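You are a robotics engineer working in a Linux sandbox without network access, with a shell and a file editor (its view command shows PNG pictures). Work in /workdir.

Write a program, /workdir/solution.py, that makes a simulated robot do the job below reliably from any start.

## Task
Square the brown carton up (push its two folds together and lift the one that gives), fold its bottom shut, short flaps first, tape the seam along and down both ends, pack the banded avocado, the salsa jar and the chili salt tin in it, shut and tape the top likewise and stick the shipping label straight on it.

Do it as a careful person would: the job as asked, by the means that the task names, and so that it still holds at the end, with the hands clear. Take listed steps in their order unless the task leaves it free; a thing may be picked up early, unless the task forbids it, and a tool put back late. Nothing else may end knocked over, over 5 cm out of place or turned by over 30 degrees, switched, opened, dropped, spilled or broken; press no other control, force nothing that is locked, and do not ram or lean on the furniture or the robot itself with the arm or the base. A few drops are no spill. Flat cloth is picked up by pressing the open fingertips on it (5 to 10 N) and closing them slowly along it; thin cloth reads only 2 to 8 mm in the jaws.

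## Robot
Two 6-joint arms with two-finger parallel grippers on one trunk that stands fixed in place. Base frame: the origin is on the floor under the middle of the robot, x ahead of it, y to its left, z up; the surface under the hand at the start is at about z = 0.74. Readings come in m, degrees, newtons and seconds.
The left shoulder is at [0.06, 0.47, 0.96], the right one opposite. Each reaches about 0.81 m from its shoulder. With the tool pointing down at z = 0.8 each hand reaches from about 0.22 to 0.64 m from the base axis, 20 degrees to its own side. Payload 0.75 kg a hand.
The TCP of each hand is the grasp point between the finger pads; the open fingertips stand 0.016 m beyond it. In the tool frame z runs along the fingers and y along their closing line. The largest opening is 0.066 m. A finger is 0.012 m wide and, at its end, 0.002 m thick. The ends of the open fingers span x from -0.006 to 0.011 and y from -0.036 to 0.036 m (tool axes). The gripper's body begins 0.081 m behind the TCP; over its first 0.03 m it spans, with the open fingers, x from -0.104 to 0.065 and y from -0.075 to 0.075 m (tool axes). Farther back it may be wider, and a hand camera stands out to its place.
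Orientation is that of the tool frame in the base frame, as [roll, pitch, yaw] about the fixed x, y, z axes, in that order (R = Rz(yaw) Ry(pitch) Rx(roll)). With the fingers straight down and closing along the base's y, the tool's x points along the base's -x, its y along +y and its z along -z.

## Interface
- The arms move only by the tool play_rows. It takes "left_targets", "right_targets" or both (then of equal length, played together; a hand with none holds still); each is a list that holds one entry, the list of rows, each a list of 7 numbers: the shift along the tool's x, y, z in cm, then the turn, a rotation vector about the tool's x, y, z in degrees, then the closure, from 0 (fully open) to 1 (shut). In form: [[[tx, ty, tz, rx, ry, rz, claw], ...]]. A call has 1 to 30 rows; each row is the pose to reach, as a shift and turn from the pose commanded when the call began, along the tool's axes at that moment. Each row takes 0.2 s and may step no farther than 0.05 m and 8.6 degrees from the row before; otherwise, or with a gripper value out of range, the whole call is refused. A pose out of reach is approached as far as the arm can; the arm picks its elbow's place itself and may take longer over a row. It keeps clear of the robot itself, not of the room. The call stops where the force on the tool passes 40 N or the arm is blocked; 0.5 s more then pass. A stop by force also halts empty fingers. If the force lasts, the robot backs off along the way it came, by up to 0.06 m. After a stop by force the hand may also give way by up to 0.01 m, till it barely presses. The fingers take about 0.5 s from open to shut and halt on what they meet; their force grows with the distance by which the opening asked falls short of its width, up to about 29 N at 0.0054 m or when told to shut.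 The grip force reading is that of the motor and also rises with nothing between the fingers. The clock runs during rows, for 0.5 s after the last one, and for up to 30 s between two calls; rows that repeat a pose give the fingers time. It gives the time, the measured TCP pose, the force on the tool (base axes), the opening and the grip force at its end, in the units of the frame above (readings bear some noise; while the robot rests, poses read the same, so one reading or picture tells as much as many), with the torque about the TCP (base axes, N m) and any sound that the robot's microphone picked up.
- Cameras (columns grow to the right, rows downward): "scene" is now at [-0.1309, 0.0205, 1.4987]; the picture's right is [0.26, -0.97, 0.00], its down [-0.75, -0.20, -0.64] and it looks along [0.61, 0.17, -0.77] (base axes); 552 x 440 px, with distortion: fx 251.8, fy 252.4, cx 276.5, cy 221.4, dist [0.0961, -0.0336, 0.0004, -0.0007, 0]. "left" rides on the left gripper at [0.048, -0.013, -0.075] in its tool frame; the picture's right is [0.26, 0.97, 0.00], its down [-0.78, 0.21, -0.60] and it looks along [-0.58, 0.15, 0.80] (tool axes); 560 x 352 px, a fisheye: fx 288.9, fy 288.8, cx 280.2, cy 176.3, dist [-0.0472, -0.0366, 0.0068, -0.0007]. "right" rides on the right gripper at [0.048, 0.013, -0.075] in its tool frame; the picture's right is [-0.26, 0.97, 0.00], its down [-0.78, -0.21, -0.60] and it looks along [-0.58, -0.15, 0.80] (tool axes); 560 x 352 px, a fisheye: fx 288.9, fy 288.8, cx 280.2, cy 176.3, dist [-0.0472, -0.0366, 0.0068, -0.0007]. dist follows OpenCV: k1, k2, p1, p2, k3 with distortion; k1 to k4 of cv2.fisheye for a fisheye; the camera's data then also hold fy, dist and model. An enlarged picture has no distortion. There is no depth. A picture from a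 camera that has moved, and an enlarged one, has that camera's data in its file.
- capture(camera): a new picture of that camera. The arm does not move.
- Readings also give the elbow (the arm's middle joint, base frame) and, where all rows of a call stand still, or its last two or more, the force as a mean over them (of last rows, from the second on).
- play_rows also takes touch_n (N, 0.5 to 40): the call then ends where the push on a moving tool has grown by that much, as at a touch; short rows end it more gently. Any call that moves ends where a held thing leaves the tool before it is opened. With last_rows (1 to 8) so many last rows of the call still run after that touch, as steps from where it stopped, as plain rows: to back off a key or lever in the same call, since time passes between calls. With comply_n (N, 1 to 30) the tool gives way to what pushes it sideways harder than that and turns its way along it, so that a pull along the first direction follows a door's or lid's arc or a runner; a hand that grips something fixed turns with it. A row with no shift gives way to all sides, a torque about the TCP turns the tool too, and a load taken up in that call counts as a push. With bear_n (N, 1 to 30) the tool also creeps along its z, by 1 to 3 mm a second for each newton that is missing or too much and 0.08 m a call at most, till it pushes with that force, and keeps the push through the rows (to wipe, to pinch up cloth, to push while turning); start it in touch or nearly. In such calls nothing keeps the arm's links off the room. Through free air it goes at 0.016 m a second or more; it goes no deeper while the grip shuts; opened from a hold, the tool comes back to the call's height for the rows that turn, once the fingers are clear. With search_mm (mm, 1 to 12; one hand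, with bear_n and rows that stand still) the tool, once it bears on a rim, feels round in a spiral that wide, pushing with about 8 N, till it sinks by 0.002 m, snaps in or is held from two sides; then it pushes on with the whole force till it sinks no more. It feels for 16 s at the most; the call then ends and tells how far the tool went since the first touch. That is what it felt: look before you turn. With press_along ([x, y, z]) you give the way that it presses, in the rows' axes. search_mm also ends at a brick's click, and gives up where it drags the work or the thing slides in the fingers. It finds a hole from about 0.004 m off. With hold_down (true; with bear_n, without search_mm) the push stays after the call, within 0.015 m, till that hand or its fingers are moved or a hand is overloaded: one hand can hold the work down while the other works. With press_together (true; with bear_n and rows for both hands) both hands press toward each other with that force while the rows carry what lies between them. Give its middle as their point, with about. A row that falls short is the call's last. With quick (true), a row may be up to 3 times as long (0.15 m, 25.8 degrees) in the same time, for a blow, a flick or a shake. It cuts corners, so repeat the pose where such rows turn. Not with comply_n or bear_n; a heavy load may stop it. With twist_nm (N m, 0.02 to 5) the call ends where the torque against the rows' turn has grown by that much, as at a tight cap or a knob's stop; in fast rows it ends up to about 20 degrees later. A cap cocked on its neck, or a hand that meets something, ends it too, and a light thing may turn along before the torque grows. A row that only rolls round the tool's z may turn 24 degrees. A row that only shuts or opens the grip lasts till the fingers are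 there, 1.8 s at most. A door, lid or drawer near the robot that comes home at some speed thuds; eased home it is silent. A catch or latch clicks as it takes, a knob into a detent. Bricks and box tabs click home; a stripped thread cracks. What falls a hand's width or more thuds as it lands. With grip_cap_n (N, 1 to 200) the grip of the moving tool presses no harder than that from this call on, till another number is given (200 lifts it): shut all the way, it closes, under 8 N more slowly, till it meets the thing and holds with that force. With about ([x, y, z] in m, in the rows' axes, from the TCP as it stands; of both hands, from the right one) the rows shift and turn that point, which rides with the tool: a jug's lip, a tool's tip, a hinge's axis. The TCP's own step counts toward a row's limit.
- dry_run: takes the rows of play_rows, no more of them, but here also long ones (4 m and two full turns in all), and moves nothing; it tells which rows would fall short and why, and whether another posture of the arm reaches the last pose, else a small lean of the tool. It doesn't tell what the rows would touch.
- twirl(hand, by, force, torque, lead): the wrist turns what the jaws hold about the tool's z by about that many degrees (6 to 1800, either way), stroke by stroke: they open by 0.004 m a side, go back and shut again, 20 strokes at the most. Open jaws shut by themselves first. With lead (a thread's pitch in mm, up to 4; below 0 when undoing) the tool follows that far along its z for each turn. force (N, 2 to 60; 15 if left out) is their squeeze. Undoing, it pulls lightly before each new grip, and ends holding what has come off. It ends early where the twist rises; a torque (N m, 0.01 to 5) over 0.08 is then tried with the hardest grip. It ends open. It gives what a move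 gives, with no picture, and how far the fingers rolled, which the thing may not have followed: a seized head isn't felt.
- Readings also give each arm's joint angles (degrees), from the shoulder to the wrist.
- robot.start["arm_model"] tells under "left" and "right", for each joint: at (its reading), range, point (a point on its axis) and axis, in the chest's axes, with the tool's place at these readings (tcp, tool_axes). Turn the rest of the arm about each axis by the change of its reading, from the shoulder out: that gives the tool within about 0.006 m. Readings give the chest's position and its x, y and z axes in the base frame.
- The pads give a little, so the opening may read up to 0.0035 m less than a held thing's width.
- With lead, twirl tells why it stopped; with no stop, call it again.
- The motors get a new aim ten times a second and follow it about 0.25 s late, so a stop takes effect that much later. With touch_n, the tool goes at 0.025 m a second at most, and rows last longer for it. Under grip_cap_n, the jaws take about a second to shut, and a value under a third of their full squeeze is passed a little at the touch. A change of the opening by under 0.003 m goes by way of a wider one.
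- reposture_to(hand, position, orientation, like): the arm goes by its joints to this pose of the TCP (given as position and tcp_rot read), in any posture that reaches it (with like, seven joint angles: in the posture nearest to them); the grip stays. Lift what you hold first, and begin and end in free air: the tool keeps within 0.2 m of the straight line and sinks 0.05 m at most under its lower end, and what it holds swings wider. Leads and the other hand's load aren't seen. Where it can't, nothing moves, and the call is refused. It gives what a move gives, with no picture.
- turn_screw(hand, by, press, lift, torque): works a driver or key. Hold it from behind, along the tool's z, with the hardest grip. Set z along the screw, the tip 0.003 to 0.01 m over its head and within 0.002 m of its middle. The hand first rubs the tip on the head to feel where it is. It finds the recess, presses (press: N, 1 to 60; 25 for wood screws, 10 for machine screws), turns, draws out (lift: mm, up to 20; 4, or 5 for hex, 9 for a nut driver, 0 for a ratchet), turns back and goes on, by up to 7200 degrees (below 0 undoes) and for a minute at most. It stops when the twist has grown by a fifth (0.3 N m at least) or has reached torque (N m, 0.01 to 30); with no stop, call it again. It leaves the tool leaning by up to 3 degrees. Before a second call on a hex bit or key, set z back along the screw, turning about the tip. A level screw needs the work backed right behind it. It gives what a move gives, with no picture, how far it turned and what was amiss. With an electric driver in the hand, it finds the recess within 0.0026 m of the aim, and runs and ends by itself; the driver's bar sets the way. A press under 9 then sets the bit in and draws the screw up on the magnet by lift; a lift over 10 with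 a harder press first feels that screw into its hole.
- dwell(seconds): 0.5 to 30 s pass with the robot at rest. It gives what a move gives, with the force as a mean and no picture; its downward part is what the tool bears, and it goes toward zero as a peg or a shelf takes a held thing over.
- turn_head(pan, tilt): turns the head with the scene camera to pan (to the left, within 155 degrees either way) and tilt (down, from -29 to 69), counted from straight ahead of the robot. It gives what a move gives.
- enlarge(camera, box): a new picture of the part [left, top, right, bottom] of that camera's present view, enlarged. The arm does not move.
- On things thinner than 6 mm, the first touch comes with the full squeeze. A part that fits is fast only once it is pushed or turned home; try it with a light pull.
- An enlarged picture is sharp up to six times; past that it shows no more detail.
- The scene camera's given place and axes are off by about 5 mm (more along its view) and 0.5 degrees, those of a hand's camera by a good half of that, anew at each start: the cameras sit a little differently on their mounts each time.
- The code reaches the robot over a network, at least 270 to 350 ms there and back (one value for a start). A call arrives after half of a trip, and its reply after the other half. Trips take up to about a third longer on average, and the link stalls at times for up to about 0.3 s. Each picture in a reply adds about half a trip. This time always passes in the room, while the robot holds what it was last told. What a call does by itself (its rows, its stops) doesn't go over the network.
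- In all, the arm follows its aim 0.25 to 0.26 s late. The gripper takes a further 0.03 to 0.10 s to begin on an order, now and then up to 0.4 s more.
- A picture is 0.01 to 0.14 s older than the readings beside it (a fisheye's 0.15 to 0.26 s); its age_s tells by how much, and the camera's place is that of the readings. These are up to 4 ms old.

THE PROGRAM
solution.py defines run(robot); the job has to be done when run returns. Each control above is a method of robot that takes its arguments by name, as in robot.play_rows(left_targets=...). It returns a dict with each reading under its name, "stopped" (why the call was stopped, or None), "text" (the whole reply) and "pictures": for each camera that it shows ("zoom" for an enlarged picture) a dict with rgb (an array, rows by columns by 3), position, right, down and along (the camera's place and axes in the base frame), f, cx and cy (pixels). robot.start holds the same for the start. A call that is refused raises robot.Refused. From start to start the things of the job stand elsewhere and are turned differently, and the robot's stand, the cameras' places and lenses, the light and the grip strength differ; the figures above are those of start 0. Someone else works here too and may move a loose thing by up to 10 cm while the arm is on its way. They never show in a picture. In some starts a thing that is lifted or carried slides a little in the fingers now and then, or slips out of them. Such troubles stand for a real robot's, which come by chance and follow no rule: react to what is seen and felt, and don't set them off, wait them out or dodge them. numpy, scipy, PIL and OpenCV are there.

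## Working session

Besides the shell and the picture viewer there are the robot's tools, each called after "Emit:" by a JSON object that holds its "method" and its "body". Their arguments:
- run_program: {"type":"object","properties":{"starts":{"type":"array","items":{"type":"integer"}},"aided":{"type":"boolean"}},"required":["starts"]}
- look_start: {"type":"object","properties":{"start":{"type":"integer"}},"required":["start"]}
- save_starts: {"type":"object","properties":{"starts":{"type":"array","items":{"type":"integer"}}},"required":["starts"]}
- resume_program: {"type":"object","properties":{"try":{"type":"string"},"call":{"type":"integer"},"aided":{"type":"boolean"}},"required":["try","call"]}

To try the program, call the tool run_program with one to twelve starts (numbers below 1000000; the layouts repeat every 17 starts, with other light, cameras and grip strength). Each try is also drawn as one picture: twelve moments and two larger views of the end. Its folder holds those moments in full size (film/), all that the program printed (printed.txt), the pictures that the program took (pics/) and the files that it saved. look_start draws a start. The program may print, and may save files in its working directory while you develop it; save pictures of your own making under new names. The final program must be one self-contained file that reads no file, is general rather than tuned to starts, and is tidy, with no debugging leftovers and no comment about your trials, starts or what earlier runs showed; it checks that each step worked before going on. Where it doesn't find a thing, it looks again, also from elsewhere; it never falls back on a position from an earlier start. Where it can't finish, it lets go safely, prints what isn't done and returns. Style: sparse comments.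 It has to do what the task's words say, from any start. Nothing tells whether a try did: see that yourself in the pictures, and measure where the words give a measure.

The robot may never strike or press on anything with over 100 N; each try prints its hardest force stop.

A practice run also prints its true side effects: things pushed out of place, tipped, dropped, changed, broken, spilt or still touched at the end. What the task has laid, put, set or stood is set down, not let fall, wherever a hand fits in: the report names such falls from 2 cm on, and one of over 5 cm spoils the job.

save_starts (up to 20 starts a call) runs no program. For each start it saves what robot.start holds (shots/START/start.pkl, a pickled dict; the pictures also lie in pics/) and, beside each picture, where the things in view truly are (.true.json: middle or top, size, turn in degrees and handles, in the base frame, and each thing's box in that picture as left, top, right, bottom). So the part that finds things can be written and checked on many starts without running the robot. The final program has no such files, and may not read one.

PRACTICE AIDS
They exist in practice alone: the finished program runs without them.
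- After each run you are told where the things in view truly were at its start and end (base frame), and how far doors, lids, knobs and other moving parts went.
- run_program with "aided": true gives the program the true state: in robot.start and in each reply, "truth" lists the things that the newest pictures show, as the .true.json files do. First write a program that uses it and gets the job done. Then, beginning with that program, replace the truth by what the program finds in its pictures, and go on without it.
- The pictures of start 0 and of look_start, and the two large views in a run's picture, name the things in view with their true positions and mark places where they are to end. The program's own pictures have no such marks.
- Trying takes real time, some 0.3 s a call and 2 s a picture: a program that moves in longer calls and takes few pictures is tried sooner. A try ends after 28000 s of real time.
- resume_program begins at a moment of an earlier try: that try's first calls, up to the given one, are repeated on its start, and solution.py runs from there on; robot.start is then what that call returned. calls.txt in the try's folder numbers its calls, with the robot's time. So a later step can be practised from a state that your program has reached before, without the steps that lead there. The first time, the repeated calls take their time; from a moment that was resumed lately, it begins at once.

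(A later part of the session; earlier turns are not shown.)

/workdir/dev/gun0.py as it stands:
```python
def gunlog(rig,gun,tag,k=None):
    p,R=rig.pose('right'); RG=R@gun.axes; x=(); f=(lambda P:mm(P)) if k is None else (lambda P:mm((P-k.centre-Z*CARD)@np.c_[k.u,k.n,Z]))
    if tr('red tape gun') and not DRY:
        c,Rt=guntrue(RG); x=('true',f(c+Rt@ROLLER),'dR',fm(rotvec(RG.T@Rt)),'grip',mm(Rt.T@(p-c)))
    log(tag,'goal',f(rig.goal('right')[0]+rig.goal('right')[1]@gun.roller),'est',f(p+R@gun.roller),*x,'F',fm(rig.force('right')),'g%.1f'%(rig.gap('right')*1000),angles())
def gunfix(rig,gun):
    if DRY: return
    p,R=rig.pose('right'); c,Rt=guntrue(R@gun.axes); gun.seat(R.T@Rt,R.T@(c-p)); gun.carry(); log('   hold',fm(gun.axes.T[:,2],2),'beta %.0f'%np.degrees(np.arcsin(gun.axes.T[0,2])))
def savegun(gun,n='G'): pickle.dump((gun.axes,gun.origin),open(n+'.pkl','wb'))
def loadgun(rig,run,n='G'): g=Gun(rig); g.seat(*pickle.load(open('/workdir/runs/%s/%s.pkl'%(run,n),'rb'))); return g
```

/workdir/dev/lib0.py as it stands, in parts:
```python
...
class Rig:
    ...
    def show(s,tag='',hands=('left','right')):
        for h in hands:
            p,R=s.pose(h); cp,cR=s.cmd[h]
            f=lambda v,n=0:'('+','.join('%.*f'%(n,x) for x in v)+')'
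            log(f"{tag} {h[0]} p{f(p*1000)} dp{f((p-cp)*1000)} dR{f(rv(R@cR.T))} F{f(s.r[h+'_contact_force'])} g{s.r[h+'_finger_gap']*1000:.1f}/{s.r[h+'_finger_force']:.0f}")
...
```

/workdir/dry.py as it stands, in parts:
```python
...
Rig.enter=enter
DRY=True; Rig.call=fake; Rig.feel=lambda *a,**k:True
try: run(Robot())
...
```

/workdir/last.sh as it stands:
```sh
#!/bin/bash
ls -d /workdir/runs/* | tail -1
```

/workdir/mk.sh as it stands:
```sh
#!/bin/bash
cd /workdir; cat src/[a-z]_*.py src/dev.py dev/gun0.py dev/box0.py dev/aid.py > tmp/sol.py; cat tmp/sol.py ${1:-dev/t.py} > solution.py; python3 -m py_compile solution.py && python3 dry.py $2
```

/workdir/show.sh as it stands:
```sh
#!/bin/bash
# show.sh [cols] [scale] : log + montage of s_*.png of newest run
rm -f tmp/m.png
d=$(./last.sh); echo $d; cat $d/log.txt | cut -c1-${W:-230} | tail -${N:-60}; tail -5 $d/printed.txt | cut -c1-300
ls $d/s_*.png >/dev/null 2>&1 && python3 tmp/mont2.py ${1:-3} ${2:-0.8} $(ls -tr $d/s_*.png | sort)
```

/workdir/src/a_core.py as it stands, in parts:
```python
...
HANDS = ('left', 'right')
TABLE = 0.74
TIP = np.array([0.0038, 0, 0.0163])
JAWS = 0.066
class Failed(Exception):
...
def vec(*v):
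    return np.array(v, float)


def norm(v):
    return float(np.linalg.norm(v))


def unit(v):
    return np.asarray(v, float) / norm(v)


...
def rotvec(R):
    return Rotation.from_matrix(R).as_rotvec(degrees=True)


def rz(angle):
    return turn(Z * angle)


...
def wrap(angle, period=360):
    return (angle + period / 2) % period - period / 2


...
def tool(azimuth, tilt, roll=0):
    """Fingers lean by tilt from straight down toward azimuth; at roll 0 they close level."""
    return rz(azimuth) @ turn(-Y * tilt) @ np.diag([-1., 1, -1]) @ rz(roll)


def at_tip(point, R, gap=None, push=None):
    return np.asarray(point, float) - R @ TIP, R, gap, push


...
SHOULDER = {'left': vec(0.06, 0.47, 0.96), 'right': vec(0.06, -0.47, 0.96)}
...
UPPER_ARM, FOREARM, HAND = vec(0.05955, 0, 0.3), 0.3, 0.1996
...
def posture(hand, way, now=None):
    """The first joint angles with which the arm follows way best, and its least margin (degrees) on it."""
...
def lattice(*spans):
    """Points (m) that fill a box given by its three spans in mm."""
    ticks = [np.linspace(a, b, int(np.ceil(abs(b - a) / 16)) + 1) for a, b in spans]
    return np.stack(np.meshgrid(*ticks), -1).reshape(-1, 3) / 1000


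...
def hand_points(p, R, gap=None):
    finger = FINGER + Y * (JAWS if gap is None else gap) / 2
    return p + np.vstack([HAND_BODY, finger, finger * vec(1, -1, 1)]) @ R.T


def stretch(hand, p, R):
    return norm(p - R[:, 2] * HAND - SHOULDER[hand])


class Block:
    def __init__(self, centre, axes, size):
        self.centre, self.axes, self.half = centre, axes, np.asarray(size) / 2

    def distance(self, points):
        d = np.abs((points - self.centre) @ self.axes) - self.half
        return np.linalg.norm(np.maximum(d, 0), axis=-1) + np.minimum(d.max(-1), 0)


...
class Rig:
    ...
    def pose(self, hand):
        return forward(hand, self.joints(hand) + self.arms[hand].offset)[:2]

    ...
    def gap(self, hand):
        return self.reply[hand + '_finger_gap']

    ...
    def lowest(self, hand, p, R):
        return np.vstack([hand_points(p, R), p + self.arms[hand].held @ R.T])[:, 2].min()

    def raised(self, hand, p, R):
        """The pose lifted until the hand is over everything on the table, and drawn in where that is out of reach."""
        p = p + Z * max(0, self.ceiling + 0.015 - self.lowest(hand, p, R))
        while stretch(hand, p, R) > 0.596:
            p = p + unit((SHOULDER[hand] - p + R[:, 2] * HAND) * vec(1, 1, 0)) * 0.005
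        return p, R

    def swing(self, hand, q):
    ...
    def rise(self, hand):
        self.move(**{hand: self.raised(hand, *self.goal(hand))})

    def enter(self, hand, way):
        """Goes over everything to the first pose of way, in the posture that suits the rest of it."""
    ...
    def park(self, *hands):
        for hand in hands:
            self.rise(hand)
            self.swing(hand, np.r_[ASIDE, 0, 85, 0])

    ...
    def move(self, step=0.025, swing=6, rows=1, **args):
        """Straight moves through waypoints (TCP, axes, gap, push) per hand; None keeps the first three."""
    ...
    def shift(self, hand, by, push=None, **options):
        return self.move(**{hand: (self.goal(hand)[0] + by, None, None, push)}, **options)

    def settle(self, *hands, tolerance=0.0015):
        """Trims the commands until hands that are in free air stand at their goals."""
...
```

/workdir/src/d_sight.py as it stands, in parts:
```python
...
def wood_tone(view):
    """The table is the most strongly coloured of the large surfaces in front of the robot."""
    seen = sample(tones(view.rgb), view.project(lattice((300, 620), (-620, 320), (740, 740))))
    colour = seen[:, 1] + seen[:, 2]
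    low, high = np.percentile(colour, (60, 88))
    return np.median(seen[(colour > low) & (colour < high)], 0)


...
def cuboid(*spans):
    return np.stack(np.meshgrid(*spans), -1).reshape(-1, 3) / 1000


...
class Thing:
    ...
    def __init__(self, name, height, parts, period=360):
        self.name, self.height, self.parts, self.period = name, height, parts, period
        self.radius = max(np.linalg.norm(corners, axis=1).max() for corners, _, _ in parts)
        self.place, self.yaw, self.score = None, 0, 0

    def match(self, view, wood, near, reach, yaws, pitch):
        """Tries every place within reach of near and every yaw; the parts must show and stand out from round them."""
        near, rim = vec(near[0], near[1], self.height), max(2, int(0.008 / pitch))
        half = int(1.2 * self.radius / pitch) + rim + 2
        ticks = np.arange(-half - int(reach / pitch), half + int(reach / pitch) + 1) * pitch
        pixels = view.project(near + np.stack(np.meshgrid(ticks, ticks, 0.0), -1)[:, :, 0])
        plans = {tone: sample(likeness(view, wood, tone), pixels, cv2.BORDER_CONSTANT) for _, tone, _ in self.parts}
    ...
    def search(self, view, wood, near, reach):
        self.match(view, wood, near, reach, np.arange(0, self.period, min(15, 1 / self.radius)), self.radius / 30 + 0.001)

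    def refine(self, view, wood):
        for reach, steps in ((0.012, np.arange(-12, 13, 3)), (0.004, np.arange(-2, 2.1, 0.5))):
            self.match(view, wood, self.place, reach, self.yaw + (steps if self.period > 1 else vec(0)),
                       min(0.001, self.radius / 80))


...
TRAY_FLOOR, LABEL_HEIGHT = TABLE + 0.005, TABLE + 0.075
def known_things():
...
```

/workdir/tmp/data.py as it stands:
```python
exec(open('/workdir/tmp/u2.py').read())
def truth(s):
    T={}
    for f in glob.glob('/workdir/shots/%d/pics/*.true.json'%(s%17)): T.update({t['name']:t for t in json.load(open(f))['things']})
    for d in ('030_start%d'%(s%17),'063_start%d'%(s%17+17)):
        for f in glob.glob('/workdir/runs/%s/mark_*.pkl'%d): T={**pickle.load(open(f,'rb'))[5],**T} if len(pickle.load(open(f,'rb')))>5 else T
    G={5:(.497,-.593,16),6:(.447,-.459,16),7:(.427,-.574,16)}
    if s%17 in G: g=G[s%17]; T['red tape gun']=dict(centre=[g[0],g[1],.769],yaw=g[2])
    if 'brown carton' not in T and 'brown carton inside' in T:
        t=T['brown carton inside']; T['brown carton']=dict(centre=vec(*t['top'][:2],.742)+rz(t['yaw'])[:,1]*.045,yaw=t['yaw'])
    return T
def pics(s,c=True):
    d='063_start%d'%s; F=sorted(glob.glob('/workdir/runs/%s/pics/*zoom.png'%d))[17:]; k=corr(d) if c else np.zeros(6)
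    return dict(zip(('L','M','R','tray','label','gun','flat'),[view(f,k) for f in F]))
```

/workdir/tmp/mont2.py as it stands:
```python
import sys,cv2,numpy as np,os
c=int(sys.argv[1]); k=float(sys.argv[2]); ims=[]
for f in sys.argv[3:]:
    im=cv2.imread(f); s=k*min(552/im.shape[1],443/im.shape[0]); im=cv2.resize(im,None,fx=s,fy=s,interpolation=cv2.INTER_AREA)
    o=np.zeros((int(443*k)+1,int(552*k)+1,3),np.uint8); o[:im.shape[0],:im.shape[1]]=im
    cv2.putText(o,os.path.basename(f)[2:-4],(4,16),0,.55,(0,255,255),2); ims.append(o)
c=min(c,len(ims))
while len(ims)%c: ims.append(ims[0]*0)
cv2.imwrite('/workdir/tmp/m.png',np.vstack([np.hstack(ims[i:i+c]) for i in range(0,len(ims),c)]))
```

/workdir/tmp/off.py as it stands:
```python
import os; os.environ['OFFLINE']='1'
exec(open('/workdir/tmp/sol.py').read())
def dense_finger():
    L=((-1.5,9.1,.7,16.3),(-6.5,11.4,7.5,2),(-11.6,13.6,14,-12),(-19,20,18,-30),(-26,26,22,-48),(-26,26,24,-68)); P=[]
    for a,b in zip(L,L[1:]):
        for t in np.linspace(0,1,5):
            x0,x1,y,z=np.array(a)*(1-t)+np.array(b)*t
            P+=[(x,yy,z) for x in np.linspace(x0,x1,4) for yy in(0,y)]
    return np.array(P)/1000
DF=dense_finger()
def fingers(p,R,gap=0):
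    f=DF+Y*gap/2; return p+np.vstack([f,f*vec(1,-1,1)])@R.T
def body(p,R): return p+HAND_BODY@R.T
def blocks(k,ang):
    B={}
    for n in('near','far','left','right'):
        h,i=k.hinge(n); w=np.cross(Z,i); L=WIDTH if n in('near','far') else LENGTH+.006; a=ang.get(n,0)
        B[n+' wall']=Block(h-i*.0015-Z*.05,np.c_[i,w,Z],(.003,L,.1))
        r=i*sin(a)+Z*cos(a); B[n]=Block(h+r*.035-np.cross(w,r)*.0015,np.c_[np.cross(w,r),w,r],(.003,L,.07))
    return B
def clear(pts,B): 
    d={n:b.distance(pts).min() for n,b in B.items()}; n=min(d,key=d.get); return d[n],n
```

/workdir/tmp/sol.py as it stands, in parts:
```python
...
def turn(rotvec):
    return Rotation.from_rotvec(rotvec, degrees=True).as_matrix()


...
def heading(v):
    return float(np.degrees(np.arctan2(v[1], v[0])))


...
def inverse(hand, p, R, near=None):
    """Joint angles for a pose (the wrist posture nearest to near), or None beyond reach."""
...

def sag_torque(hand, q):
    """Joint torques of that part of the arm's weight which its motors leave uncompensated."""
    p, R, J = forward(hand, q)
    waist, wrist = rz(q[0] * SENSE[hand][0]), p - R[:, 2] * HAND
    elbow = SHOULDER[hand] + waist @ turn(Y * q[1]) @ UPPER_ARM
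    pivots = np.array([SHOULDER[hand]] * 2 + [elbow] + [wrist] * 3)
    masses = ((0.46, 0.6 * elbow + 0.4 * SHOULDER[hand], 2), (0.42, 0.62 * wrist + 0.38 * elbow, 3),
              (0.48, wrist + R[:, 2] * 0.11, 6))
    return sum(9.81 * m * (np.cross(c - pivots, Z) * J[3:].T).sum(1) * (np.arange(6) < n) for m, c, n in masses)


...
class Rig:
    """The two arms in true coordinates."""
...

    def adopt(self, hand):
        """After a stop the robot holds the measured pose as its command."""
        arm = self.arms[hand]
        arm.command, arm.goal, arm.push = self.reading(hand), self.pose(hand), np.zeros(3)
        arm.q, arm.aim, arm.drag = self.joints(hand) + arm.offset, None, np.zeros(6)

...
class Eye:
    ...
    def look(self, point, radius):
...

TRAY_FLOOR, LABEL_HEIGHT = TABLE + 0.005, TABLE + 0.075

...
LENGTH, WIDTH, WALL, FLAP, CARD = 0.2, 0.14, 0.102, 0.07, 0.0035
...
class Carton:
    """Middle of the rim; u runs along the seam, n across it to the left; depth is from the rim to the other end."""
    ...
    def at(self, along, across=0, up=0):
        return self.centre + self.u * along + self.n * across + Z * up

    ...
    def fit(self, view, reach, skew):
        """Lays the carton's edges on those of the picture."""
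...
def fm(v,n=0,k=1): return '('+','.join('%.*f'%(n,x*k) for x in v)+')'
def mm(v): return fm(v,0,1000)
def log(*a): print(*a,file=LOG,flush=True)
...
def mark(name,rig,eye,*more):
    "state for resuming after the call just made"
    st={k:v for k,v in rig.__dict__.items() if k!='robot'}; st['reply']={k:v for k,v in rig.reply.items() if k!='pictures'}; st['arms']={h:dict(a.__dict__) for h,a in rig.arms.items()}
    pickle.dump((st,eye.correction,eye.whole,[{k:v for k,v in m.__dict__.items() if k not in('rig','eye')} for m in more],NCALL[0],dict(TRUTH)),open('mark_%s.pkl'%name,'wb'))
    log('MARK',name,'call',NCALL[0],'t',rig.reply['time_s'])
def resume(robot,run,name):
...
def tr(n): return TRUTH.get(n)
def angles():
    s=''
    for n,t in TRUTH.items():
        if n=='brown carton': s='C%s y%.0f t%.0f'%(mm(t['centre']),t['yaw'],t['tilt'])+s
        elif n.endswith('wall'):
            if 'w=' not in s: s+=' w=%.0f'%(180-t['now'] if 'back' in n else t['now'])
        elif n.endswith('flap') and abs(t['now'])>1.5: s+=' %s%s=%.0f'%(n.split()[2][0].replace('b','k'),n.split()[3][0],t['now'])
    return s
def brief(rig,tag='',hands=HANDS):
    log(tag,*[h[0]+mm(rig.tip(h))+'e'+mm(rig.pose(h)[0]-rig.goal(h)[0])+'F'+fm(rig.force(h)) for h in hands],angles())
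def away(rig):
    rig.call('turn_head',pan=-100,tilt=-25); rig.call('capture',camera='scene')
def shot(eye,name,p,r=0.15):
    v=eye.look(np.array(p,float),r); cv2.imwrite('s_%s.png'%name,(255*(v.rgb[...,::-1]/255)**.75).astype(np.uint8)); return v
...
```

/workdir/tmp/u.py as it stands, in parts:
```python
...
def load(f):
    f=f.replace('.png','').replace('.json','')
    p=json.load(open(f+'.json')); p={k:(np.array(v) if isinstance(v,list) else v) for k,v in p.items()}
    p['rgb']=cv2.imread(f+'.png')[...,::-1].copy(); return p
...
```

```bash
cd /workdir; python3 - <<'E'
s=open('src/d_sight.py').read()
s=s.replace('''        self.place, self.yaw, self.score = None, 0, 0

''','''        self.place, self.yaw, self.score = None, 0, 0

    def block(self):
        corners = np.vstack([corners for corners, _, _ in self.parts])
        low, high = np.r_[corners.min(0)[:2], TABLE - self.place[2]], corners.max(0)
        return Block(self.place + rz(self.yaw) @ (low + high) / 2, rz(self.yaw), high - low + 0.004)

''')
open('src/d_sight.py','w').write(s)
E
cat > src/ee_scene.py <<'E'


# ---------------------------------------------------------------- what is where

WORK, WORK_YAW = vec(0.41, -0.17, 0), -30
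PLATFORM = Block(vec(-0.08, 0, 0.415), np.eye(3), (0.6, 2, 0.83))
TABLE_TOP = Block(vec(0.5, 0, TABLE - 0.1), np.eye(3), (1, 2, 0.2))
GOODS = ('tin', 'avocado', 'jar')


class Scene:
    def __init__(self, rig, eye):
        self.rig, self.eye, self.things, self.carton = rig, eye, known_things(), None
        self.wood = wood_tone(eye.look(WORK + Z * TABLE, 0.5))

    def floor(self, place):
        return TRAY_FLOOR if self.things['tray'].block().distance(vec(*place[:2], TRAY_FLOOR)) < 0 else TABLE

    def look_for(self, name, near, reach):
        """Whether the thing shows within reach of near; only then is its known place changed."""
        thing = copy.copy(self.things[name])
        thing.search(self.eye.look(vec(*near[:2], thing.height), 0.85 * reach + thing.radius), self.wood, near, reach)
        if thing.score < 0.25:
            return False
        if name in GOODS:
            thing.height = self.floor(thing.place) + GRASPS[name].rest
        thing.refine(self.eye.look(thing.place, thing.radius + 0.04), self.wood)
        if thing.score < (0.3 if name == 'tray' else 0.45):
            return False
        self.things[name] = thing
        return True

    def find(self, name, near=None, reach=0.12):
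        """Looks again with the arms out of the way and over a wider field if the thing does not show."""
        near = self.things[name].place if near is None else near
        if not self.look_for(name, near, reach):
            self.rig.park(*(h for h in HANDS if not self.rig.arms[h].load[0]))
            if not (self.look_for(name, near, reach) or self.look_for(name, near, reach + 0.15)):
                raise Failed(f'the {name} was not found')
        return self.things[name]

    def moved(self, name):
        before = self.things[name]
        self.look_for(name, before.place, 0.12)
        now = self.things[name]
        return norm(now.place - before.place) > 0.005 or abs(wrap(now.yaw - before.yaw, now.period)) > 7

    def measure(self, reach=0.015, skew=2):
        carton = self.carton
        carton.fit(self.eye.look(carton.block().centre, 0.14 + 2 * reach), reach, skew)
        return carton

    def obstacles(self, *but):
        things = [thing for name, thing in self.things.items() if name not in but and thing.place is not None]
        return [thing.block() for thing in things + [self.carton] * bool(self.carton)] + [PLATFORM, TABLE_TOP]


def clearance(points, blocks):
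    return min(block.distance(points).min() for block in blocks)


def ease(hand, way):
    """How far (degrees or mm, whichever is less) the arm stays from its limits on way."""
    slack = 1000 * (0.6 - max(stretch(hand, *pose[:2]) for pose in way))
    return slack if slack < 0 else min(slack, posture(hand, way)[1])
E
sed -i '1i import copy\nfrom collections import namedtuple\n' src/a_core.py
sed -i '/^WORK_YAW = -30$/,+2d' src/h_flip.py; sed -i '/^WORK=vec/d' dev/aid.py
cat > src/i_goods.py <<'E'


# ---------------------------------------------------------------- the goods

# rest: height of the thing's place over its floor; down: from there to the fingertips; slot: along, across, azimuth.
Grasp = namedtuple('Grasp', 'rest down width force mass slot')
GRASPS = {'tin': Grasp(0.032, 0.009, 0.048, 15, 0.06, (0.032, -0.029, -65)),
          'avocado': Grasp(0.027, 0.002, 0.054, 9, 0.13, (-0.032, 0.029, 115)),
          'jar': Grasp(0.066, 0.01, 0.044, 18, 0.15, (0.036, 0.036, 60))}
PACKING_TILT = 25


def standing_ways(scene, name, place, yaw, tilt):
    """Ways down to a good at place on which the hand stays clear of the rest, each with its clearance in mm."""
    tip, blocks = place - Z * GRASPS[name].down, scene.obstacles(name)
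    for azimuth in (yaw, yaw + 180) if name == 'avocado' else range(0, 360, 20):
        R = tool(azimuth, tilt)
        way = [at_tip(tip + Z * up, R)[:2] for up in (0.07, 0.035, 0)]
        room = 1000 * clearance(np.vstack([hand_points(*pose) for pose in way]), blocks)
        if room > 3:
            yield room, way


def best_carry(scene, hand, name, tilt, targets, height):
    """The best way down to the good, up to height and on to one of the targets' ways, as (rating, pick, put)."""
    good, best = scene.things[name], (0, None, None)
    targets = [(room, put) for room, put in targets if ease(hand, put) > 4]
    for room, pick in standing_ways(scene, name, good.place, good.yaw, tilt) if targets else ():
        for space, put in targets if ease(hand, pick) > 4 else ():
            over = [within_reach(hand, vec(*p[:2], height), R) for p, R in (pick[0], put[0])]
            rating = min(room, space, ease(hand, pick[::-1] + over + put), 15) \
                - norm(rotvec(pick[0][1].T @ put[0][1])) / 100
            best = max(best, (rating, pick + over[:1], over[1:] + put), key=lambda option: option[0])
    return best


def packing_way(carton, name):
    grasp = GRASPS[name]
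    along, across, azimuth = grasp.slot
    tip = carton.at(along, across) * vec(1, 1, 0) + Z * max(TABLE + 0.008 + grasp.rest - grasp.down, TABLE + 0.037)
    R = tool(carton.yaw + azimuth, PACKING_TILT)
    return [at_tip(tip + Z * up, R)[:2] for up in (0.07, 0)]


def plan_packing(scene, name):
    height = scene.carton.centre[2] + FLAP + 0.035 + GRASPS[name].rest
    return best_carry(scene, 'right', name, PACKING_TILT, [(15, packing_way(scene.carton, name))], height)


def plan_relay(scene, name):
    """The left hand's way with the good to a free spot from which the right hand can pack it."""
    good, tray, blocks = scene.things[name], scene.things['tray'].block(), scene.obstacles(name, 'tray')[:-1]
    front = (tray.centre - np.abs(tray.axes) @ tray.half)[0] + 0.035
    spots = lattice((1000 * front, 480), (-80, 160), (1000 * TRAY_FLOOR,) * 2)[::2]
    for spot in sorted(spots, key=lambda spot: norm(spot[:2] - vec(0.33, 0.03))):
        if abs(tray.distance(spot * vec(1, 1, 0) + Z * tray.centre[2])) < 0.003 \
                or rim_distance(tray, spot) < good.radius * 0.7 + 0.012 or clearance(spot, blocks) < good.radius + 0.012:
            continue
        place = vec(*spot[:2], scene.floor(spot) + GRASPS[name].rest)
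        for yaw in (90, 70, 110, 50, 30) if name == 'avocado' else (0,):
            trial = copy.copy(scene)
            trial.things = {**scene.things, name: copy.copy(good)}
            trial.things[name].place, trial.things[name].yaw = place, yaw
            for tilt in (25, 40, 52) if plan_packing(trial, name)[0] > 7 else ():
                plan = best_carry(scene, 'left', name, tilt, standing_ways(scene, name, place + Z * 0.001, yaw, tilt),
                                  TABLE + 0.1 + GRASPS[name].rest)
                if plan[0] > 5:
                    return plan
    raise Failed(f'there is no way to bring the {name} to the carton')


def rim_distance(tray, spot):
    return abs((np.abs((spot - tray.centre) @ tray.axes) - tray.half)[:2].max() + 0.005)


def carry_good(scene, hand, name, pick, put):
    """Tells whether the good was set down at the end of put."""
    rig, grasp, arm = scene.rig, GRASPS[name], scene.rig.arms[hand]
    rig.enter(hand, [(*pick[-1], JAWS)] + pick[:-1] + pick[-1:] + put)
    if scene.moved(name):
        return False
    rig.move(**{hand: pick[1]})
    rig.settle(hand)
    rig.move(**{hand: pick[2]}, step=0.007)
    rig.move(**{hand: (None, None, 0)}, rows=3, grip_cap_n=grasp.force)
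    rig.move(**{hand: ()}, rows=5)
    arm.load = (grasp.mass, TIP)
    held = abs(rig.gap(hand) - grasp.width) < 0.009 and rig.move(**{hand: pick[1]}, step=0.008) \
        and rig.move(**{hand: pick[-1:] + put[:1]}, step=0.02, swing=5)
    if held:
        rig.settle(hand)
        rig.move(**{hand: put[1]}, step=0.012)
        rig.move(**{hand: put[2:]}, step=0.006)
        held = abs(rig.gap(hand) - grasp.width) < 0.009
    arm.load = (0, np.zeros(3))
    rig.move(**{hand: (None, None, min(JAWS, grasp.width + 0.012))}, rows=4)
    rig.shift(hand, Z * 0.06, step=0.01, grip_cap_n=200)
    rig.rise(hand)
    return held
E
python3 - <<'E'
s=open('/workdir/src/a_core.py').read()
s=s.replace('''        p = p + Z * max(0, self.ceiling + 0.015 - self.lowest(hand, p, R))
        while stretch(hand, p, R) > 0.596:
            p = p + unit((SHOULDER[hand] - p + R[:, 2] * HAND) * vec(1, 1, 0)) * 0.005
        return p, R
''','''        return within_reach(hand, p + Z * max(0, self.ceiling + 0.015 - self.lowest(hand, p, R)), R, 0.596)
''').replace('''class Block:''','''def within_reach(hand, p, R, most=0.585):
    while stretch(hand, p, R) > most:
        p = p + unit((SHOULDER[hand] - p + R[:, 2] * HAND) * vec(1, 1, 0)) * 0.005
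    return p, R


class Block:''')
open('/workdir/src/a_core.py','w').write(s)
s=open('/workdir/src/i_goods.py').read()
s=s.replace('''        if abs(tray.distance(spot * vec(1, 1, 0) + Z * tray.centre[2])) < 0.003 \\
                or rim_distance''','''        if rim_distance''')
open('/workdir/src/i_goods.py','w').write(s)
E
./mk.sh >/dev/null 2>&1; cat > tmp/p2.py <<'E'
exec(open('/workdir/tmp/data.py').read())
import time
def fake(s):
    T=truth(s); sc=Scene.__new__(Scene); sc.things=known_things(); sc.carton=None
    for n,tn in (('tray','goods tray'),('avocado','banded avocado'),('jar','salsa jar'),('tin','chili salt tin'),('label','shipping label'),('tape gun','red tape gun'),('flat carton','brown carton')):
        if tn not in T: continue
        t=sc.things[n]; t.yaw=T[tn]['yaw']+90*(n=='label'); t.place=vec(*T[tn]['centre'][:2],t.height)+rz(t.yaw)[:,0]*{'avocado':-.0055,'flat carton':.07}.get(n,0)
    return sc
if __name__=='__main__':
  for s in range(17):
    sc=fake(s); sc.things['flat carton'].place=None; sc.carton=Carton(WORK+Z*.843,-30,.103); o=[]; t0=time.time()
    for n in GOODS:
        p=plan_packing(sc,n)
        if p[0]>4: o.append('%s direct %.0f'%(n,p[0]))
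        else:
            try: p=plan_relay(sc,n); o.append('%s relay %.0f t%.0f %s'%(n,p[0],np.degrees(np.arccos(-p[1][0][1][2,2])),mm(p[2][-1][0][:2])))
            except Failed as e: o.append('%s FAIL'%n)
        sc.things[n].place=None
    print(s,'tray gap %.0f'%(1000*clearance(sc.things['tray'].place+cuboid((-100,0,100),(-80,0,80),(0,))@rz(sc.things['tray'].yaw).T,[sc.carton.block()])),*o,'%.1fs'%(time.time()-t0),sep=' | ',flush=True)
E
timeout 550 python3 tmp/p2.py
```

```text
Traceback (most recent call last):
  File "/workdir/tmp/p2.py", line 1, in <module>
    exec(open('/workdir/tmp/data.py').read())
    ~~~~^^^^^^^^^^^^^^^^^^^^^^^^^^^^^^^^^^^^^
  File "<string>", line 1, in <module>
  File "<string>", line 1, in <module>
  File "<string>", line 2, in <module>
  File "<string>", line 2, in <module>
  File "<string>", line 1241, in <module>
NameError: name 'WORK' is not defined
```

```bash
cd /workdir/src; mv a_core.py 10_core.py; mv b_camera.py 20_camera.py; mv c_calib.py 30_calib.py; mv d_sight.py 40_sight.py; mv e_carton.py 45_carton.py; mv ee_scene.py 50_scene.py; mv f_flaps.py 60_flaps.py; mv g_tape.py 65_tape.py; mv h_flip.py 70_flip.py; mv i_goods.py 75_goods.py; cd ..; sed -i 's#src/\[a-z\]_\*.py#src/[0-9]*.py#' mk.sh; ./mk.sh >/dev/null 2>&1; timeout 550 python3 tmp/p2.py
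```

```text
0 | tray gap 148 | tin relay 9 t25 (340,32) | avocado relay 8 t25 (311,29) | jar relay 15 t25 (340,32) | 1.2s
1 | tray gap 18 | tin FAIL | avocado FAIL | jar direct 6 | 0.1s
2 | tray gap 171 | tin relay 7 t25 (344,33) | avocado relay 7 t25 (346,45) | jar relay 15 t25 (344,32) | 1.1s
3 | tray gap 204 | tin relay 11 t25 (351,35) | avocado relay 12 t25 (353,51) | jar relay 15 t25 (347,32) | 1.3s
4 | tray gap 118 | tin relay 7 t25 (335,17) | avocado relay 13 t25 (370,109) | jar relay 15 t25 (335,16) | 1.1s
5 | tray gap 27 | tin direct 7 | avocado direct 13 | jar relay 15 t25 (372,34) | 0.5s
6 | tray gap 88 | tin FAIL | avocado direct 8 | jar relay 15 t25 (311,3) | 0.9s
7 | tray gap 45 | tin FAIL | avocado FAIL | jar direct 15 | 0.3s
8 | tray gap 62 | tin FAIL | avocado relay 5 t25 (408,50) | jar direct 14 | 0.3s
9 | tray gap 26 | tin direct 5 | avocado direct 10 | jar direct 5 | 0.1s
10 | tray gap 65 | tin FAIL | avocado direct 13 | jar relay 15 t25 (341,48) | 0.8s
11 | tray gap 212 | tin relay 10 t25 (332,17) | avocado relay 9 t25 (312,29) | jar relay 15 t25 (325,16) | 0.7s
12 | tray gap 54 | tin direct 5 | avocado relay 12 t25 (372,51) | jar direct 15 | 0.1s
13 | tray gap 54 | tin FAIL | avocado relay 7 t25 (408,61) | jar relay 15 t25 (391,48) | 0.6s
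14 | tray gap 266 | tin relay 10 t25 (339,32) | avocado relay 13 t25 (326,45) | jar relay 15 t25 (339,32) | 1.0s
15 | tray gap 61 | tin FAIL | avocado direct 12 | jar relay 15 t25 (336,48) | 0.7s
16 | tray gap 127 | tin relay 10 t25 (434,35) | avocado FAIL | jar relay 15 t25 (405,35) | 0.5s
```

```bash
cd /workdir; python3 - <<'E'
s=open('/workdir/src/75_goods.py').read()
s=s.replace("slot: along, across, azimuth.","slot: along, across, azimuth, tilt.").replace("(0.032, -0.029, -65)","(0.033, 0.029, 65, 25)").replace("(-0.032, 0.029, 115)","(-0.033, 0.029, 115, 25)").replace("(0.036, 0.036, 60)","(0.022, -0.032, -65, 15)").replace("PACKING_TILT = 25\n","")
s=s.replace("along, across, azimuth = grasp.slot","along, across, azimuth, tilt = grasp.slot").replace("azimuth, PACKING_TILT)","azimuth, tilt)").replace("name, PACKING_TILT,","name, GRASPS[name].slot[3],")
s=s.replace("for up in (0.07, 0)]","for up in (0.07, 0.035, 0)]")
open('/workdir/src/75_goods.py','w').write(s)
E
./mk.sh >/dev/null 2>&1; timeout 550 python3 tmp/p2.py | cut -d'|' -f3-; python3 - <<'E'
exec(open('/workdir/tmp/off.py').read())
k=Carton(WORK+Z*.843,-30,.103)
for n in GOODS:
    w=packing_way(k,n); w=[(w[0][0]*vec(1,1,0)+Z*(.948+GRASPS[n].rest),w[0][1])]+w; q,m=posture('right',w); print(n,m,fm(q),fm(inverse('right',*w[-1],q)))
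E
```

```text
 tin relay 9 t25 (340,32) | avocado relay 8 t25 (311,29) | jar relay 15 t25 (340,32) | 1.1s
 tin FAIL | avocado FAIL | jar relay 15 t25 (371,34) | 0.4s
 tin relay 7 t25 (344,33) | avocado relay 7 t25 (346,45) | jar relay 15 t25 (344,32) | 0.9s
 tin relay 11 t25 (351,35) | avocado relay 12 t25 (353,51) | jar relay 15 t25 (347,32) | 1.0s
 tin relay 7 t25 (335,17) | avocado relay 13 t25 (370,109) | jar relay 15 t25 (335,16) | 0.8s
 tin direct 7 | avocado direct 13 | jar relay 15 t25 (372,34) | 0.4s
 tin FAIL | avocado direct 8 | jar relay 15 t25 (311,3) | 0.7s
 tin FAIL | avocado FAIL | jar direct 14 | 0.3s
 tin FAIL | avocado relay 5 t25 (408,50) | jar relay 15 t25 (312,64) | 1.1s
 tin direct 5 | avocado direct 10 | jar relay 15 t25 (340,32) | 0.7s
 tin direct 8 | avocado direct 13 | jar relay 15 t25 (341,48) | 0.8s
 tin relay 10 t25 (332,17) | avocado relay 9 t25 (312,29) | jar relay 15 t25 (325,16) | 0.9s
 tin direct 6 | avocado relay 12 t25 (372,51) | jar direct 10 | 0.1s
 tin FAIL | avocado relay 7 t25 (408,61) | jar relay 15 t25 (391,48) | 0.8s
 tin relay 10 t25 (339,32) | avocado relay 13 t25 (326,45) | jar relay 15 t25 (339,32) | 1.1s
 tin FAIL | avocado direct 12 | jar relay 15 t25 (336,48) | 1.0s
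 tin relay 10 t25 (434,35) | avocado FAIL | jar relay 15 t25 (405,35) | 0.7s
tin 39.72568061849934 (39,12,93,-2,50,5) (39,30,105,-5,19,8)
avocado 39.3259067338875 (38,13,93,21,58,-56) (38,31,105,36,32,-76)
jar 25.929118898524237 (41,24,67,-10,100,135) (41,35,87,-11,69,141)
```

```bash
cd /workdir; python3 - <<'E'
s=open('/workdir/src/10_core.py').read()
a=s.index('class Block:'); b=s.index('def sag_torque')
s=s[:a]+'''def box_distance(excess):
    return np.linalg.norm(np.maximum(excess, 0), axis=-1) + np.minimum(excess.max(-1), 0)


class Block:
    """A box whose upright edges may be rounded."""

    def __init__(self, centre, axes, size, rounding=0):
        self.centre, self.axes, self.half, self.rounding = centre, axes, np.asarray(size) / 2, rounding

    def distance(self, points):
        d = np.abs((points - self.centre) @ self.axes) - self.half
        return box_distance(np.stack([box_distance(d[..., :2] + self.rounding) - self.rounding, d[..., 2]], -1))


'''+s[b:]
open('/workdir/src/10_core.py','w').write(s)
s=open('/workdir/src/40_sight.py').read()
s=s.replace("rz(self.yaw), high - low + 0.004)","rz(self.yaw), high - low + 0.004,\n                     0.022 if self.name in GOODS else 0.01)").replace("TRAY_FLOOR, LABEL","GOODS = ('tin', 'avocado', 'jar')\nTRAY_FLOOR, LABEL")
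open('/workdir/src/40_sight.py','w').write(s)
s=open('/workdir/src/50_scene.py').read().replace("GOODS = ('tin', 'avocado', 'jar')\n","")
open('/workdir/src/50_scene.py','w').write(s)
s=open('/workdir/tmp/p2.py').read()
s=s.replace("sc.carton=Carton(WORK+Z*.843,-30,.103);","sc.carton=Carton(vec(.41,min(-.17,sc.things['tray'].place[1]-.36),.843),-30,.103);").replace("print(s,'tray gap","print(s,'y %.2f'%sc.carton.centre[1],mm(sc.things['tape gun'].place[:2]) if sc.things['tape gun'].place is not None else '','gap")
open('/workdir/tmp/p2.py','w').write(s)
E
./mk.sh >/dev/null 2>&1; timeout 550 python3 tmp/p2.py
```

```text
0 | y -0.17 | (467,-441) | gap 148 | tin relay 9 t25 (340,32) | avocado relay 8 t25 (311,29) | jar relay 15 t25 (340,32) | 1.1s
1 | y -0.32 | (432,-532) | gap 143 | tin direct 8 | avocado direct 13 | jar relay 15 t25 (365,32) | 0.6s
2 | y -0.17 | (472,-421) | gap 171 | tin relay 11 t25 (344,33) | avocado relay 7 t25 (346,45) | jar relay 15 t25 (344,32) | 1.1s
3 | y -0.17 | (491,-370) | gap 204 | tin relay 11 t25 (351,35) | avocado relay 12 t25 (353,51) | jar relay 15 t25 (347,32) | 1.2s
4 | y -0.20 | (436,-556) | gap 148 | tin relay 11 t25 (335,17) | avocado relay 12 t25 (335,14) | jar relay 15 t25 (335,16) | 1.3s
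5 | y -0.30 | (497,-593) | gap 150 | tin direct 10 | avocado direct 13 | jar relay 15 t25 (366,32) | 0.6s
6 | y -0.23 | (447,-459) | gap 145 | tin direct 5 | avocado direct 8 | jar relay 15 t25 (308,-2) | 0.9s
7 | y -0.28 | (427,-574) | gap 139 | tin relay 7 t25 (339,-64) | avocado relay 12 t25 (345,131) | jar direct 14 | 0.5s
8 | y -0.28 | (465,-489) | gap 167 | tin relay 11 t25 (316,-29) | avocado relay 5 t25 (317,-29) | jar relay 15 t25 (312,64) | 1.4s
9 | y -0.27 |  | gap 122 | tin direct 10 | avocado direct 10 | jar relay 15 t25 (340,32) | 0.9s
10 | y -0.26 |  | gap 141 | tin direct 10 | avocado direct 13 | jar relay 15 t25 (341,48) | 0.9s
11 | y -0.17 |  | gap 212 | tin relay 11 t25 (332,17) | avocado relay 9 t25 (312,29) | jar relay 15 t25 (325,16) | 1.2s
12 | y -0.28 |  | gap 165 | tin direct 6 | avocado relay 6 t25 (370,51) | jar direct 10 | 0.1s
13 | y -0.25 |  | gap 136 | tin relay 11 t25 (363,-48) | avocado relay 7 t25 (408,61) | jar relay 15 t25 (391,48) | 1.0s
14 | y -0.17 | (443,-361) | gap 266 | tin relay 11 t25 (339,33) | avocado relay 13 t25 (326,45) | jar relay 15 t25 (339,32) | 1.4s
15 | y -0.26 |  | gap 141 | tin direct 8 | avocado direct 12 | jar relay 15 t25 (336,48) | 0.9s
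16 | y -0.21 |  | gap 167 | tin relay 11 t25 (402,30) | avocado relay 12 t25 (406,19) | jar relay 15 t25 (405,35) | 0.7s
```

```bash
cd /workdir; python3 - <<'E'
s=open('/workdir/src/10_core.py').read()
s=s.replace('''    def adopt(self, hand):''','''    def holds(self, hand, width, tolerance=0.009):
        return abs(self.gap(hand) - width) < tolerance

    def adopt(self, hand):''')
open('/workdir/src/10_core.py','w').write(s)
s=open('/workdir/src/75_goods.py').read()
s=s.replace("abs(rig.gap(hand) - grasp.width) < 0.009","rig.holds(hand, grasp.width)")
s=s.replace("                    return plan\n","                    return plan, place\n")
open('/workdir/src/75_goods.py','w').write(s)
s=open('/workdir/src/50_scene.py').read()
s=s.replace('''    def moved(self''','''    def survey(self):
        self.find('tray', vec(0.42, 0.15), 0.25)
        for name in GOODS:
            self.find(name, self.things['tray'].place, 0.15)
        self.find('label', vec(0.55, 0.1), 0.25)
        self.find('tape gun', vec(0.45, -0.45), 0.22)

    def moved(self''')
open('/workdir/src/50_scene.py','w').write(s)
s=open('/workdir/dry.py').read()
s=s.replace("DRY=True;","""def look_for(self,name,near,reach):
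    t=self.things[name]
    if t.place is None: T=tr(TN[name]); t.yaw=T['yaw']+90*(name=='label'); t.place=vec(*T['centre'][:2],t.height)+rz(t.yaw)[:,0]*{'avocado':-.0055,'flat carton':.07}.get(name,0)
    return True
Scene.look_for=look_for; Carton.fit=lambda *a:None; wood_tone=lambda v:np.zeros(3); Rig.holds=lambda *a,**k:True
DRY=True;""")
open('/workdir/dry.py','w').write(s)
E
cat > dev/aid.py <<'E'
TN={'tray':'goods tray','avocado':'banded avocado','jar':'salsa jar','tin':'chili salt tin','label':'shipping label','tape gun':'red tape gun','flat carton':'brown carton'}
def smark(name,sc,**extra):
    mark(name,sc.rig,sc.eye); pickle.dump((sc.wood,{n:(t.place,t.yaw,t.height) for n,t in sc.things.items()},sc.carton and sc.carton.__dict__,extra),open('scene_%s.pkl'%name,'wb'))
def sresume(robot,run,name):
    rig,eye,_=resume(robot,run,name); f='/workdir/runs/%s/scene_%s.pkl'%(run,name)
    if not os.path.exists(f): sc=Scene(rig,eye); sc.survey(); return sc,rig,eye
    sc=Scene.__new__(Scene); sc.rig,sc.eye,sc.things,sc.carton=rig,eye,known_things(),None
    sc.wood,T,C,extra=pickle.load(open(f,'rb')); MEM.update(extra)
    for n,t in sc.things.items(): t.place,t.yaw,t.height=T[n]
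    if C: sc.carton=Carton(0,0,0); sc.carton.__dict__.update(C)
    return sc,rig,eye
def klog(k):
    l,r=tr('brown carton left wall'),tr('brown carton right wall'); e=''
    if l and r and not DRY:
        l,r=vec(*l['centre']),vec(*r['centre']); e='err%s y%+.1f'%(mm((k.block().centre*0+k.centre-(rz(k.yaw)@turn(X*90*k.lying))[:,2]*.051-(l+r)/2)[:2]),wrap(k.yaw-heading(r-l),180))
    log('  carton',mm(k.centre),'y%.1f s%.1f'%(k.yaw,k.skew),fm(list(k.flaps.values())),'%.2f'%k.score,e,'|',angles().partition(' t')[2][2:])
_measure=Scene.measure
def measure(self,*a,**k): c=_measure(self,*a,**k); klog(c); return c
Scene.measure=measure
def glog(tag,n,k=None):
    t=tr(TN[n]); log('  ',tag,n,'none' if not t else (mm(vec(*t['centre']) if k is None else (vec(*t['centre'])-k.centre*vec(1,1,0))@rz(k.yaw)),'y%.0f t%.0f'%(t['yaw'],t['tilt'])))
E
cat > dev/t.py <<'E'
def run(robot):
    sc,rig,eye=sresume(robot,'061_start0','upright'); sc.carton=k=Carton(WORK+Z*.843,-30,.103); sc.measure()
    _move=rig.move; state={}
    def move(**a):
        if a.get('rows')==4 and state.get('n'):
            n=state['n']; h='right' if 'right' in a else 'left'; eye.look(rig.tip(h),.25); brief(rig,'  release g%.1f'%(rig.gap(h)*1000),[h]); glog('held',n)
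            if h=='right': shot(eye,n,k.at(0,0,.03),.15)
        return _move(**a)
    rig.move=move
    for n in GOODS:
        state['n']=n; sc.find(n); p=plan_packing(sc,n)
        if p[0]<4:
            p,place=plan_relay(sc,n); log(n,'relay',p[0],carry_good(sc,'left',n,*p[1:])); rig.park('left')
            sc.things[n].place=place; sc.things[n].yaw=heading(p[2][0][1][:,2]); t=sc.find(n); log('  seen',mm(t.place),t.yaw,t.score); glog('true',n); p=plan_packing(sc,n)
        log(n,'pack',p[0],carry_good(sc,'right',n,*p[1:])); rig.park('right'); sc.things[n].place=None; sc.measure(); glog('in',n,k)
    del rig.move
    shot(eye,'z',k.centre,.13); smark('packed',sc); away(rig)
E
./mk.sh dev/t.py v | grep -v "^  *carton" | cut -c1-150 | head -30
```

```text
    enter left margin 29 stretch 0.489 q (53,11,98,-24,58,64)
   release g0.0 l(344,32,764)e(0,0,-0)F(-0,-0,0) C(444,-108,792) y-29 t90 w=90 rt=9 kb=90 ft=-2
    held tin ('(388,150,761)', 'y-86 t0')
 tin relay 9.287706015686766 True
   seen (344,32,772) 0.0 0
    true tin ('(388,150,761)', 'y-86 t0')
    enter right margin 18 stretch 0.575 q (69,40,48,-23,83,70)
   release g0.0 r(453,-161,777)e(0,0,0)F(6,-1,4) C(444,-108,792) y-29 t90 w=90 rt=9 kb=90 ft=-2
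    held tin ('(388,150,761)', 'y-86 t0')
 tin pack 14.65 True
    in tin ('(-179,266,761)', 'y-86 t0')
    enter left margin 18 stretch 0.549 q (55,21,84,-13,97,150)
   release g0.0 l(313,32,766)e(0,-0,0)F(-0,-0,0) C(444,-108,792) y-29 t90 w=90 rt=9 kb=90 ft=-2
    held avocado ('(316,183,772)', 'y-86 t0')
 avocado relay 8.414597862985541 True
   seen (313,32,767) 50.00000000000001 0
    true avocado ('(316,183,772)', 'y-86 t0')
    enter right margin 29 stretch 0.516 q (66,25,74,-8,56,19)
   release g0.0 r(396,-128,777)e(0,-0,0)F(6,-1,4) C(444,-108,792) y-29 t90 w=90 rt=9 kb=90 ft=-2
    held avocado ('(316,183,772)', 'y-86 t0')
 avocado pack 7.585838828132674 True
    in avocado ('(-258,259,772)', 'y-86 t0')
    enter left margin 32 stretch 0.496 q (44,-1,114,-22,51,56)
   release g0.0 l(344,32,797)e(-0,0,0)F(-0,-0,0) C(444,-108,792) y-29 t90 w=90 rt=9 kb=90 ft=-2
    held jar ('(383,240,778)', 'y-86 t0')
 jar relay 15.0 True
   seen (344,32,806) 0.0 0
    true jar ('(383,240,778)', 'y-86 t0')
    enter right margin 15 stretch 0.585 q (66,39,41,-15,98,83)
   release g0.0 r(413,-209,804)e(-0,0,0)F(6,-1,4) C(444,-108,792) y-29 t90 w=90 rt=9 kb=90 ft=-2
```

Emit:
{"method": "resume_program", "body": {"try": "061_start0", "call": 311, "aided": true}}

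```text
start 0: the program ran to its end; ended at 904 s after 173 calls; force stops 0; side effects: none; picture: runs/064_start0/film.png
truly, at the start (base frame, m): brown carton middle [0.363, -0.065, 0.742], turned -89.0 degrees; banded avocado middle [0.316, 0.183, 0.772], turned -86.0 degrees; brown carton inside top [0.318, -0.066, 0.813], turned -89.0 degrees; salsa jar middle [0.383, 0.24, 0.778], turned -86.0 degrees; chili salt tin middle [0.388, 0.15, 0.761], turned -86.0 degrees; shipping label middle [0.534, 0.18, 0.815], turned -113.0 degrees; brown carton left wall middle [0.362, -0.035, 0.748], turned to 2.0 degrees (shut 90.0, open 0.0); brown carton left bottom flap middle [0.279, -0.037, 0.748], turned to 0.0 degrees (shut 90.0, open 0.0); brown carton front bottom flap middle [0.276, -0.067, 0.742], turned to 0.0 degrees (shut 90.0, open 0.0); brown carton left top flap middle [0.444, -0.033, 0.748], turned to 0.0 degrees (shut 90.0, open 0.0); brown carton front top flap middle [0.449, -0.063, 0.742], turned to 0.0 degrees (shut 90.0, open 0.0); brown carton back wall middle [0.366, -0.205, 0.751], turned to 178.0 degrees (shut 90.0, open 0.0); brown carton back bottom flap middle [0.279, -0.207, 0.751], turned to 0.0 degrees (shut 90.0, open 0.0); brown carton back top flap middle [0.452, -0.203, 0.751], turned to 0.0 degrees (shut 90.0, open 0.0); goods tray middle [0.352, 0.193, 0.746], turned -86.0 degrees; label feeder middle [0.558, 0.17, 0.777], turned -113.0 degrees
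truly, at the end (base frame, m): brown carton middle [0.455, -0.124, 0.792], turned -14.0 degrees; banded avocado middle [0.433, -0.164, 0.77], turned -73.0 degrees; salsa jar middle [0.439, -0.229, 0.778], turned -159.0 degrees; chili salt tin middle [0.521, -0.173, 0.763], turned -61.0 degrees; shipping label middle [0.534, 0.18, 0.815], turned -113.0 degrees; brown carton back top flap middle [0.422, -0.263, 0.879], turned to 1.0 degrees (shut 90.0, open 0.0); brown carton left top flap middle [0.339, -0.17, 0.875], turned to -0.0 degrees (shut 90.0, open 0.0); red tape gun middle [0.463, -0.437, 0.769], turned -10.0 degrees; brown carton back wall middle [0.422, -0.264, 0.792], turned to 90.5 degrees (shut 90.0, open 0.0); brown carton right top flap middle [0.519, -0.214, 0.869], turned to 32.0 degrees (shut 90.0, open 0.0); brown carton left wall middle [0.339, -0.17, 0.792], turned to 89.5 degrees (shut 90.0, open 0.0); brown carton front top flap middle [0.456, -0.121, 0.879], turned to -4.8 degrees (shut 90.0, open 0.0); brown carton back bottom flap middle [0.43, -0.229, 0.742], turned to 90.0 degrees (shut 90.0, open 0.0); goods tray middle [0.351, 0.193, 0.746], turned -86.0 degrees; brown carton left bottom flap middle [0.374, -0.178, 0.745], turned to 89.7 degrees (shut 90.0, open 0.0)
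truly, parts that move: brown carton left wall turns from 90 (shut) to 0 (open) degrees: 2 at the start, 2 to 89.5 on the way, 89.5 at the end; brown carton left bottom flap turns from 90 (shut) to 0 (open) degrees: 0 at the start, 0 to 89.7 on the way, 89.7 at the end; brown carton front bottom flap turns from 90 (shut) to 0 (open) degrees: 0 at the start, 0 to 90.1 on the way, 90.1 at the end; brown carton left top flap turns from 90 (shut) to 0 (open) degrees: 0 at the start, 0 to 0 on the way, -0 at the end; brown carton front top flap turns from 90 (shut) to 0 (open) degrees: 0 at the start, -4.9 to 0 on the way, -4.8 at the end; brown carton back wall turns from 90 (shut) to 0 (open) degrees: 178 at the start, 90.5 to 178 on the way, 90.5 at the end; brown carton back bottom flap turns from 90 (shut) to 0 (open) degrees: 0 at the start, 0 to 90 on the way, 90 at the end; brown carton back top flap turns from 90 (shut) to 0 (open) degrees: 0 at the start, 0 to 1 on the way, 1 at the end
```

```bash
cd /workdir; W=185 ./show.sh 4 .7
```

```text
/workdir/runs/064_start0
  carton (416,-171,843) y-29.4 s-0.8 (5,-3,1,-1) 0.63  |  w=90 rt=9 kb=90 ft=-2
  release g47.3 l(339,33,764)e(2,1,-0)F(1,-2,3) C(444,-108,792) y-29 t90 w=90 lb=90 fb=90 ft=-2 kb=90 rb=90
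   held tin ('(330,34,756)', 'y-88 t0')
tin relay 10.126775797899263 True
  seen (337,34,772) 0.0 0.9103450775146484
   true tin ('(330,35,756)', 'y-88 t0')
  release g47.5 r(469,-156,802)e(9,5,25)F(-12,-9,28) C(466,-119,821) y-26 t90 fb=90 rb=90 kb=90 rt=60 w=90 ft=-4
   held tin ('(463,-157,797)', 'y-73 t3')
tin pack 14.84369168507078 True
  carton (422,-184,843) y-22.1 s0.0 (15,-6,1,0) 0.60 err(5,-1) y+0.2 |  w=90 rt=25 kb=90 ft=-5
   in tin ('(70,40,763)', 'y-70 t0')
  release g50.6 l(338,32,764)e(0,0,-2)F(-1,2,1) C(444,-116,792) y-22 t90 w=90 fb=90 ft=-5 kb=90 rb=90
   held avocado ('(328,24,768)', 'y-110 t0')
avocado relay 9.1035374927626 True
  seen (338,29,767) -109.0 0.7368043065071106
   true avocado ('(328,24,767)', 'y-110 t0')
  release g50.8 r(403,-145,778)e(-0,-1,1)F(3,1,3) C(444,-116,792) y-22 t90 fb=90 lb=90 w=90 kb=90 ft=-5 rb=90 rt=25
   held avocado ('(399,-154,777)', 'y-87 t0')
avocado pack 14.329791998010014 True
  carton (423,-184,843) y-22.6 s0.4 (25,-6,1,-0) 0.62 err(6,-2) y-0.3 |  w=90 rt=25 kb=90 ft=-5
   in avocado ('(-18,17,770)', 'y-75 t34')
  release g42.9 l(339,34,796)e(2,2,-1)F(0,-1,2) C(444,-116,792) y-22 t90 w=90 ft=-5 fb=90 kb=90 rb=90 rt=25
   held jar ('(332,35,774)', 'y-86 t0')
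jar relay 15.0 True
  seen (337,35,806) 0.0 0.6388000249862671
   true jar ('(331,35,773)', 'y-86 t0')
  release g43.1 r(432,-217,812)e(1,5,8)F(-4,0,11) C(455,-115,802) y-24 t90 w=90 kb=90 rt=46 rb=90 fb=90 ft=-5
   held jar ('(429,-213,787)', 'y-153 t1')
jar pack 14.136671893773123 True
  carton (444,-196,843) y-14.2 s-0.4 (30,-7,2,-0) 0.62  |  w=90 rt=32 ft=-5 kb=90
   in jar ('(3,-33,778)', 'y-159 t5')
MARK packed call 482 t 898.5
```

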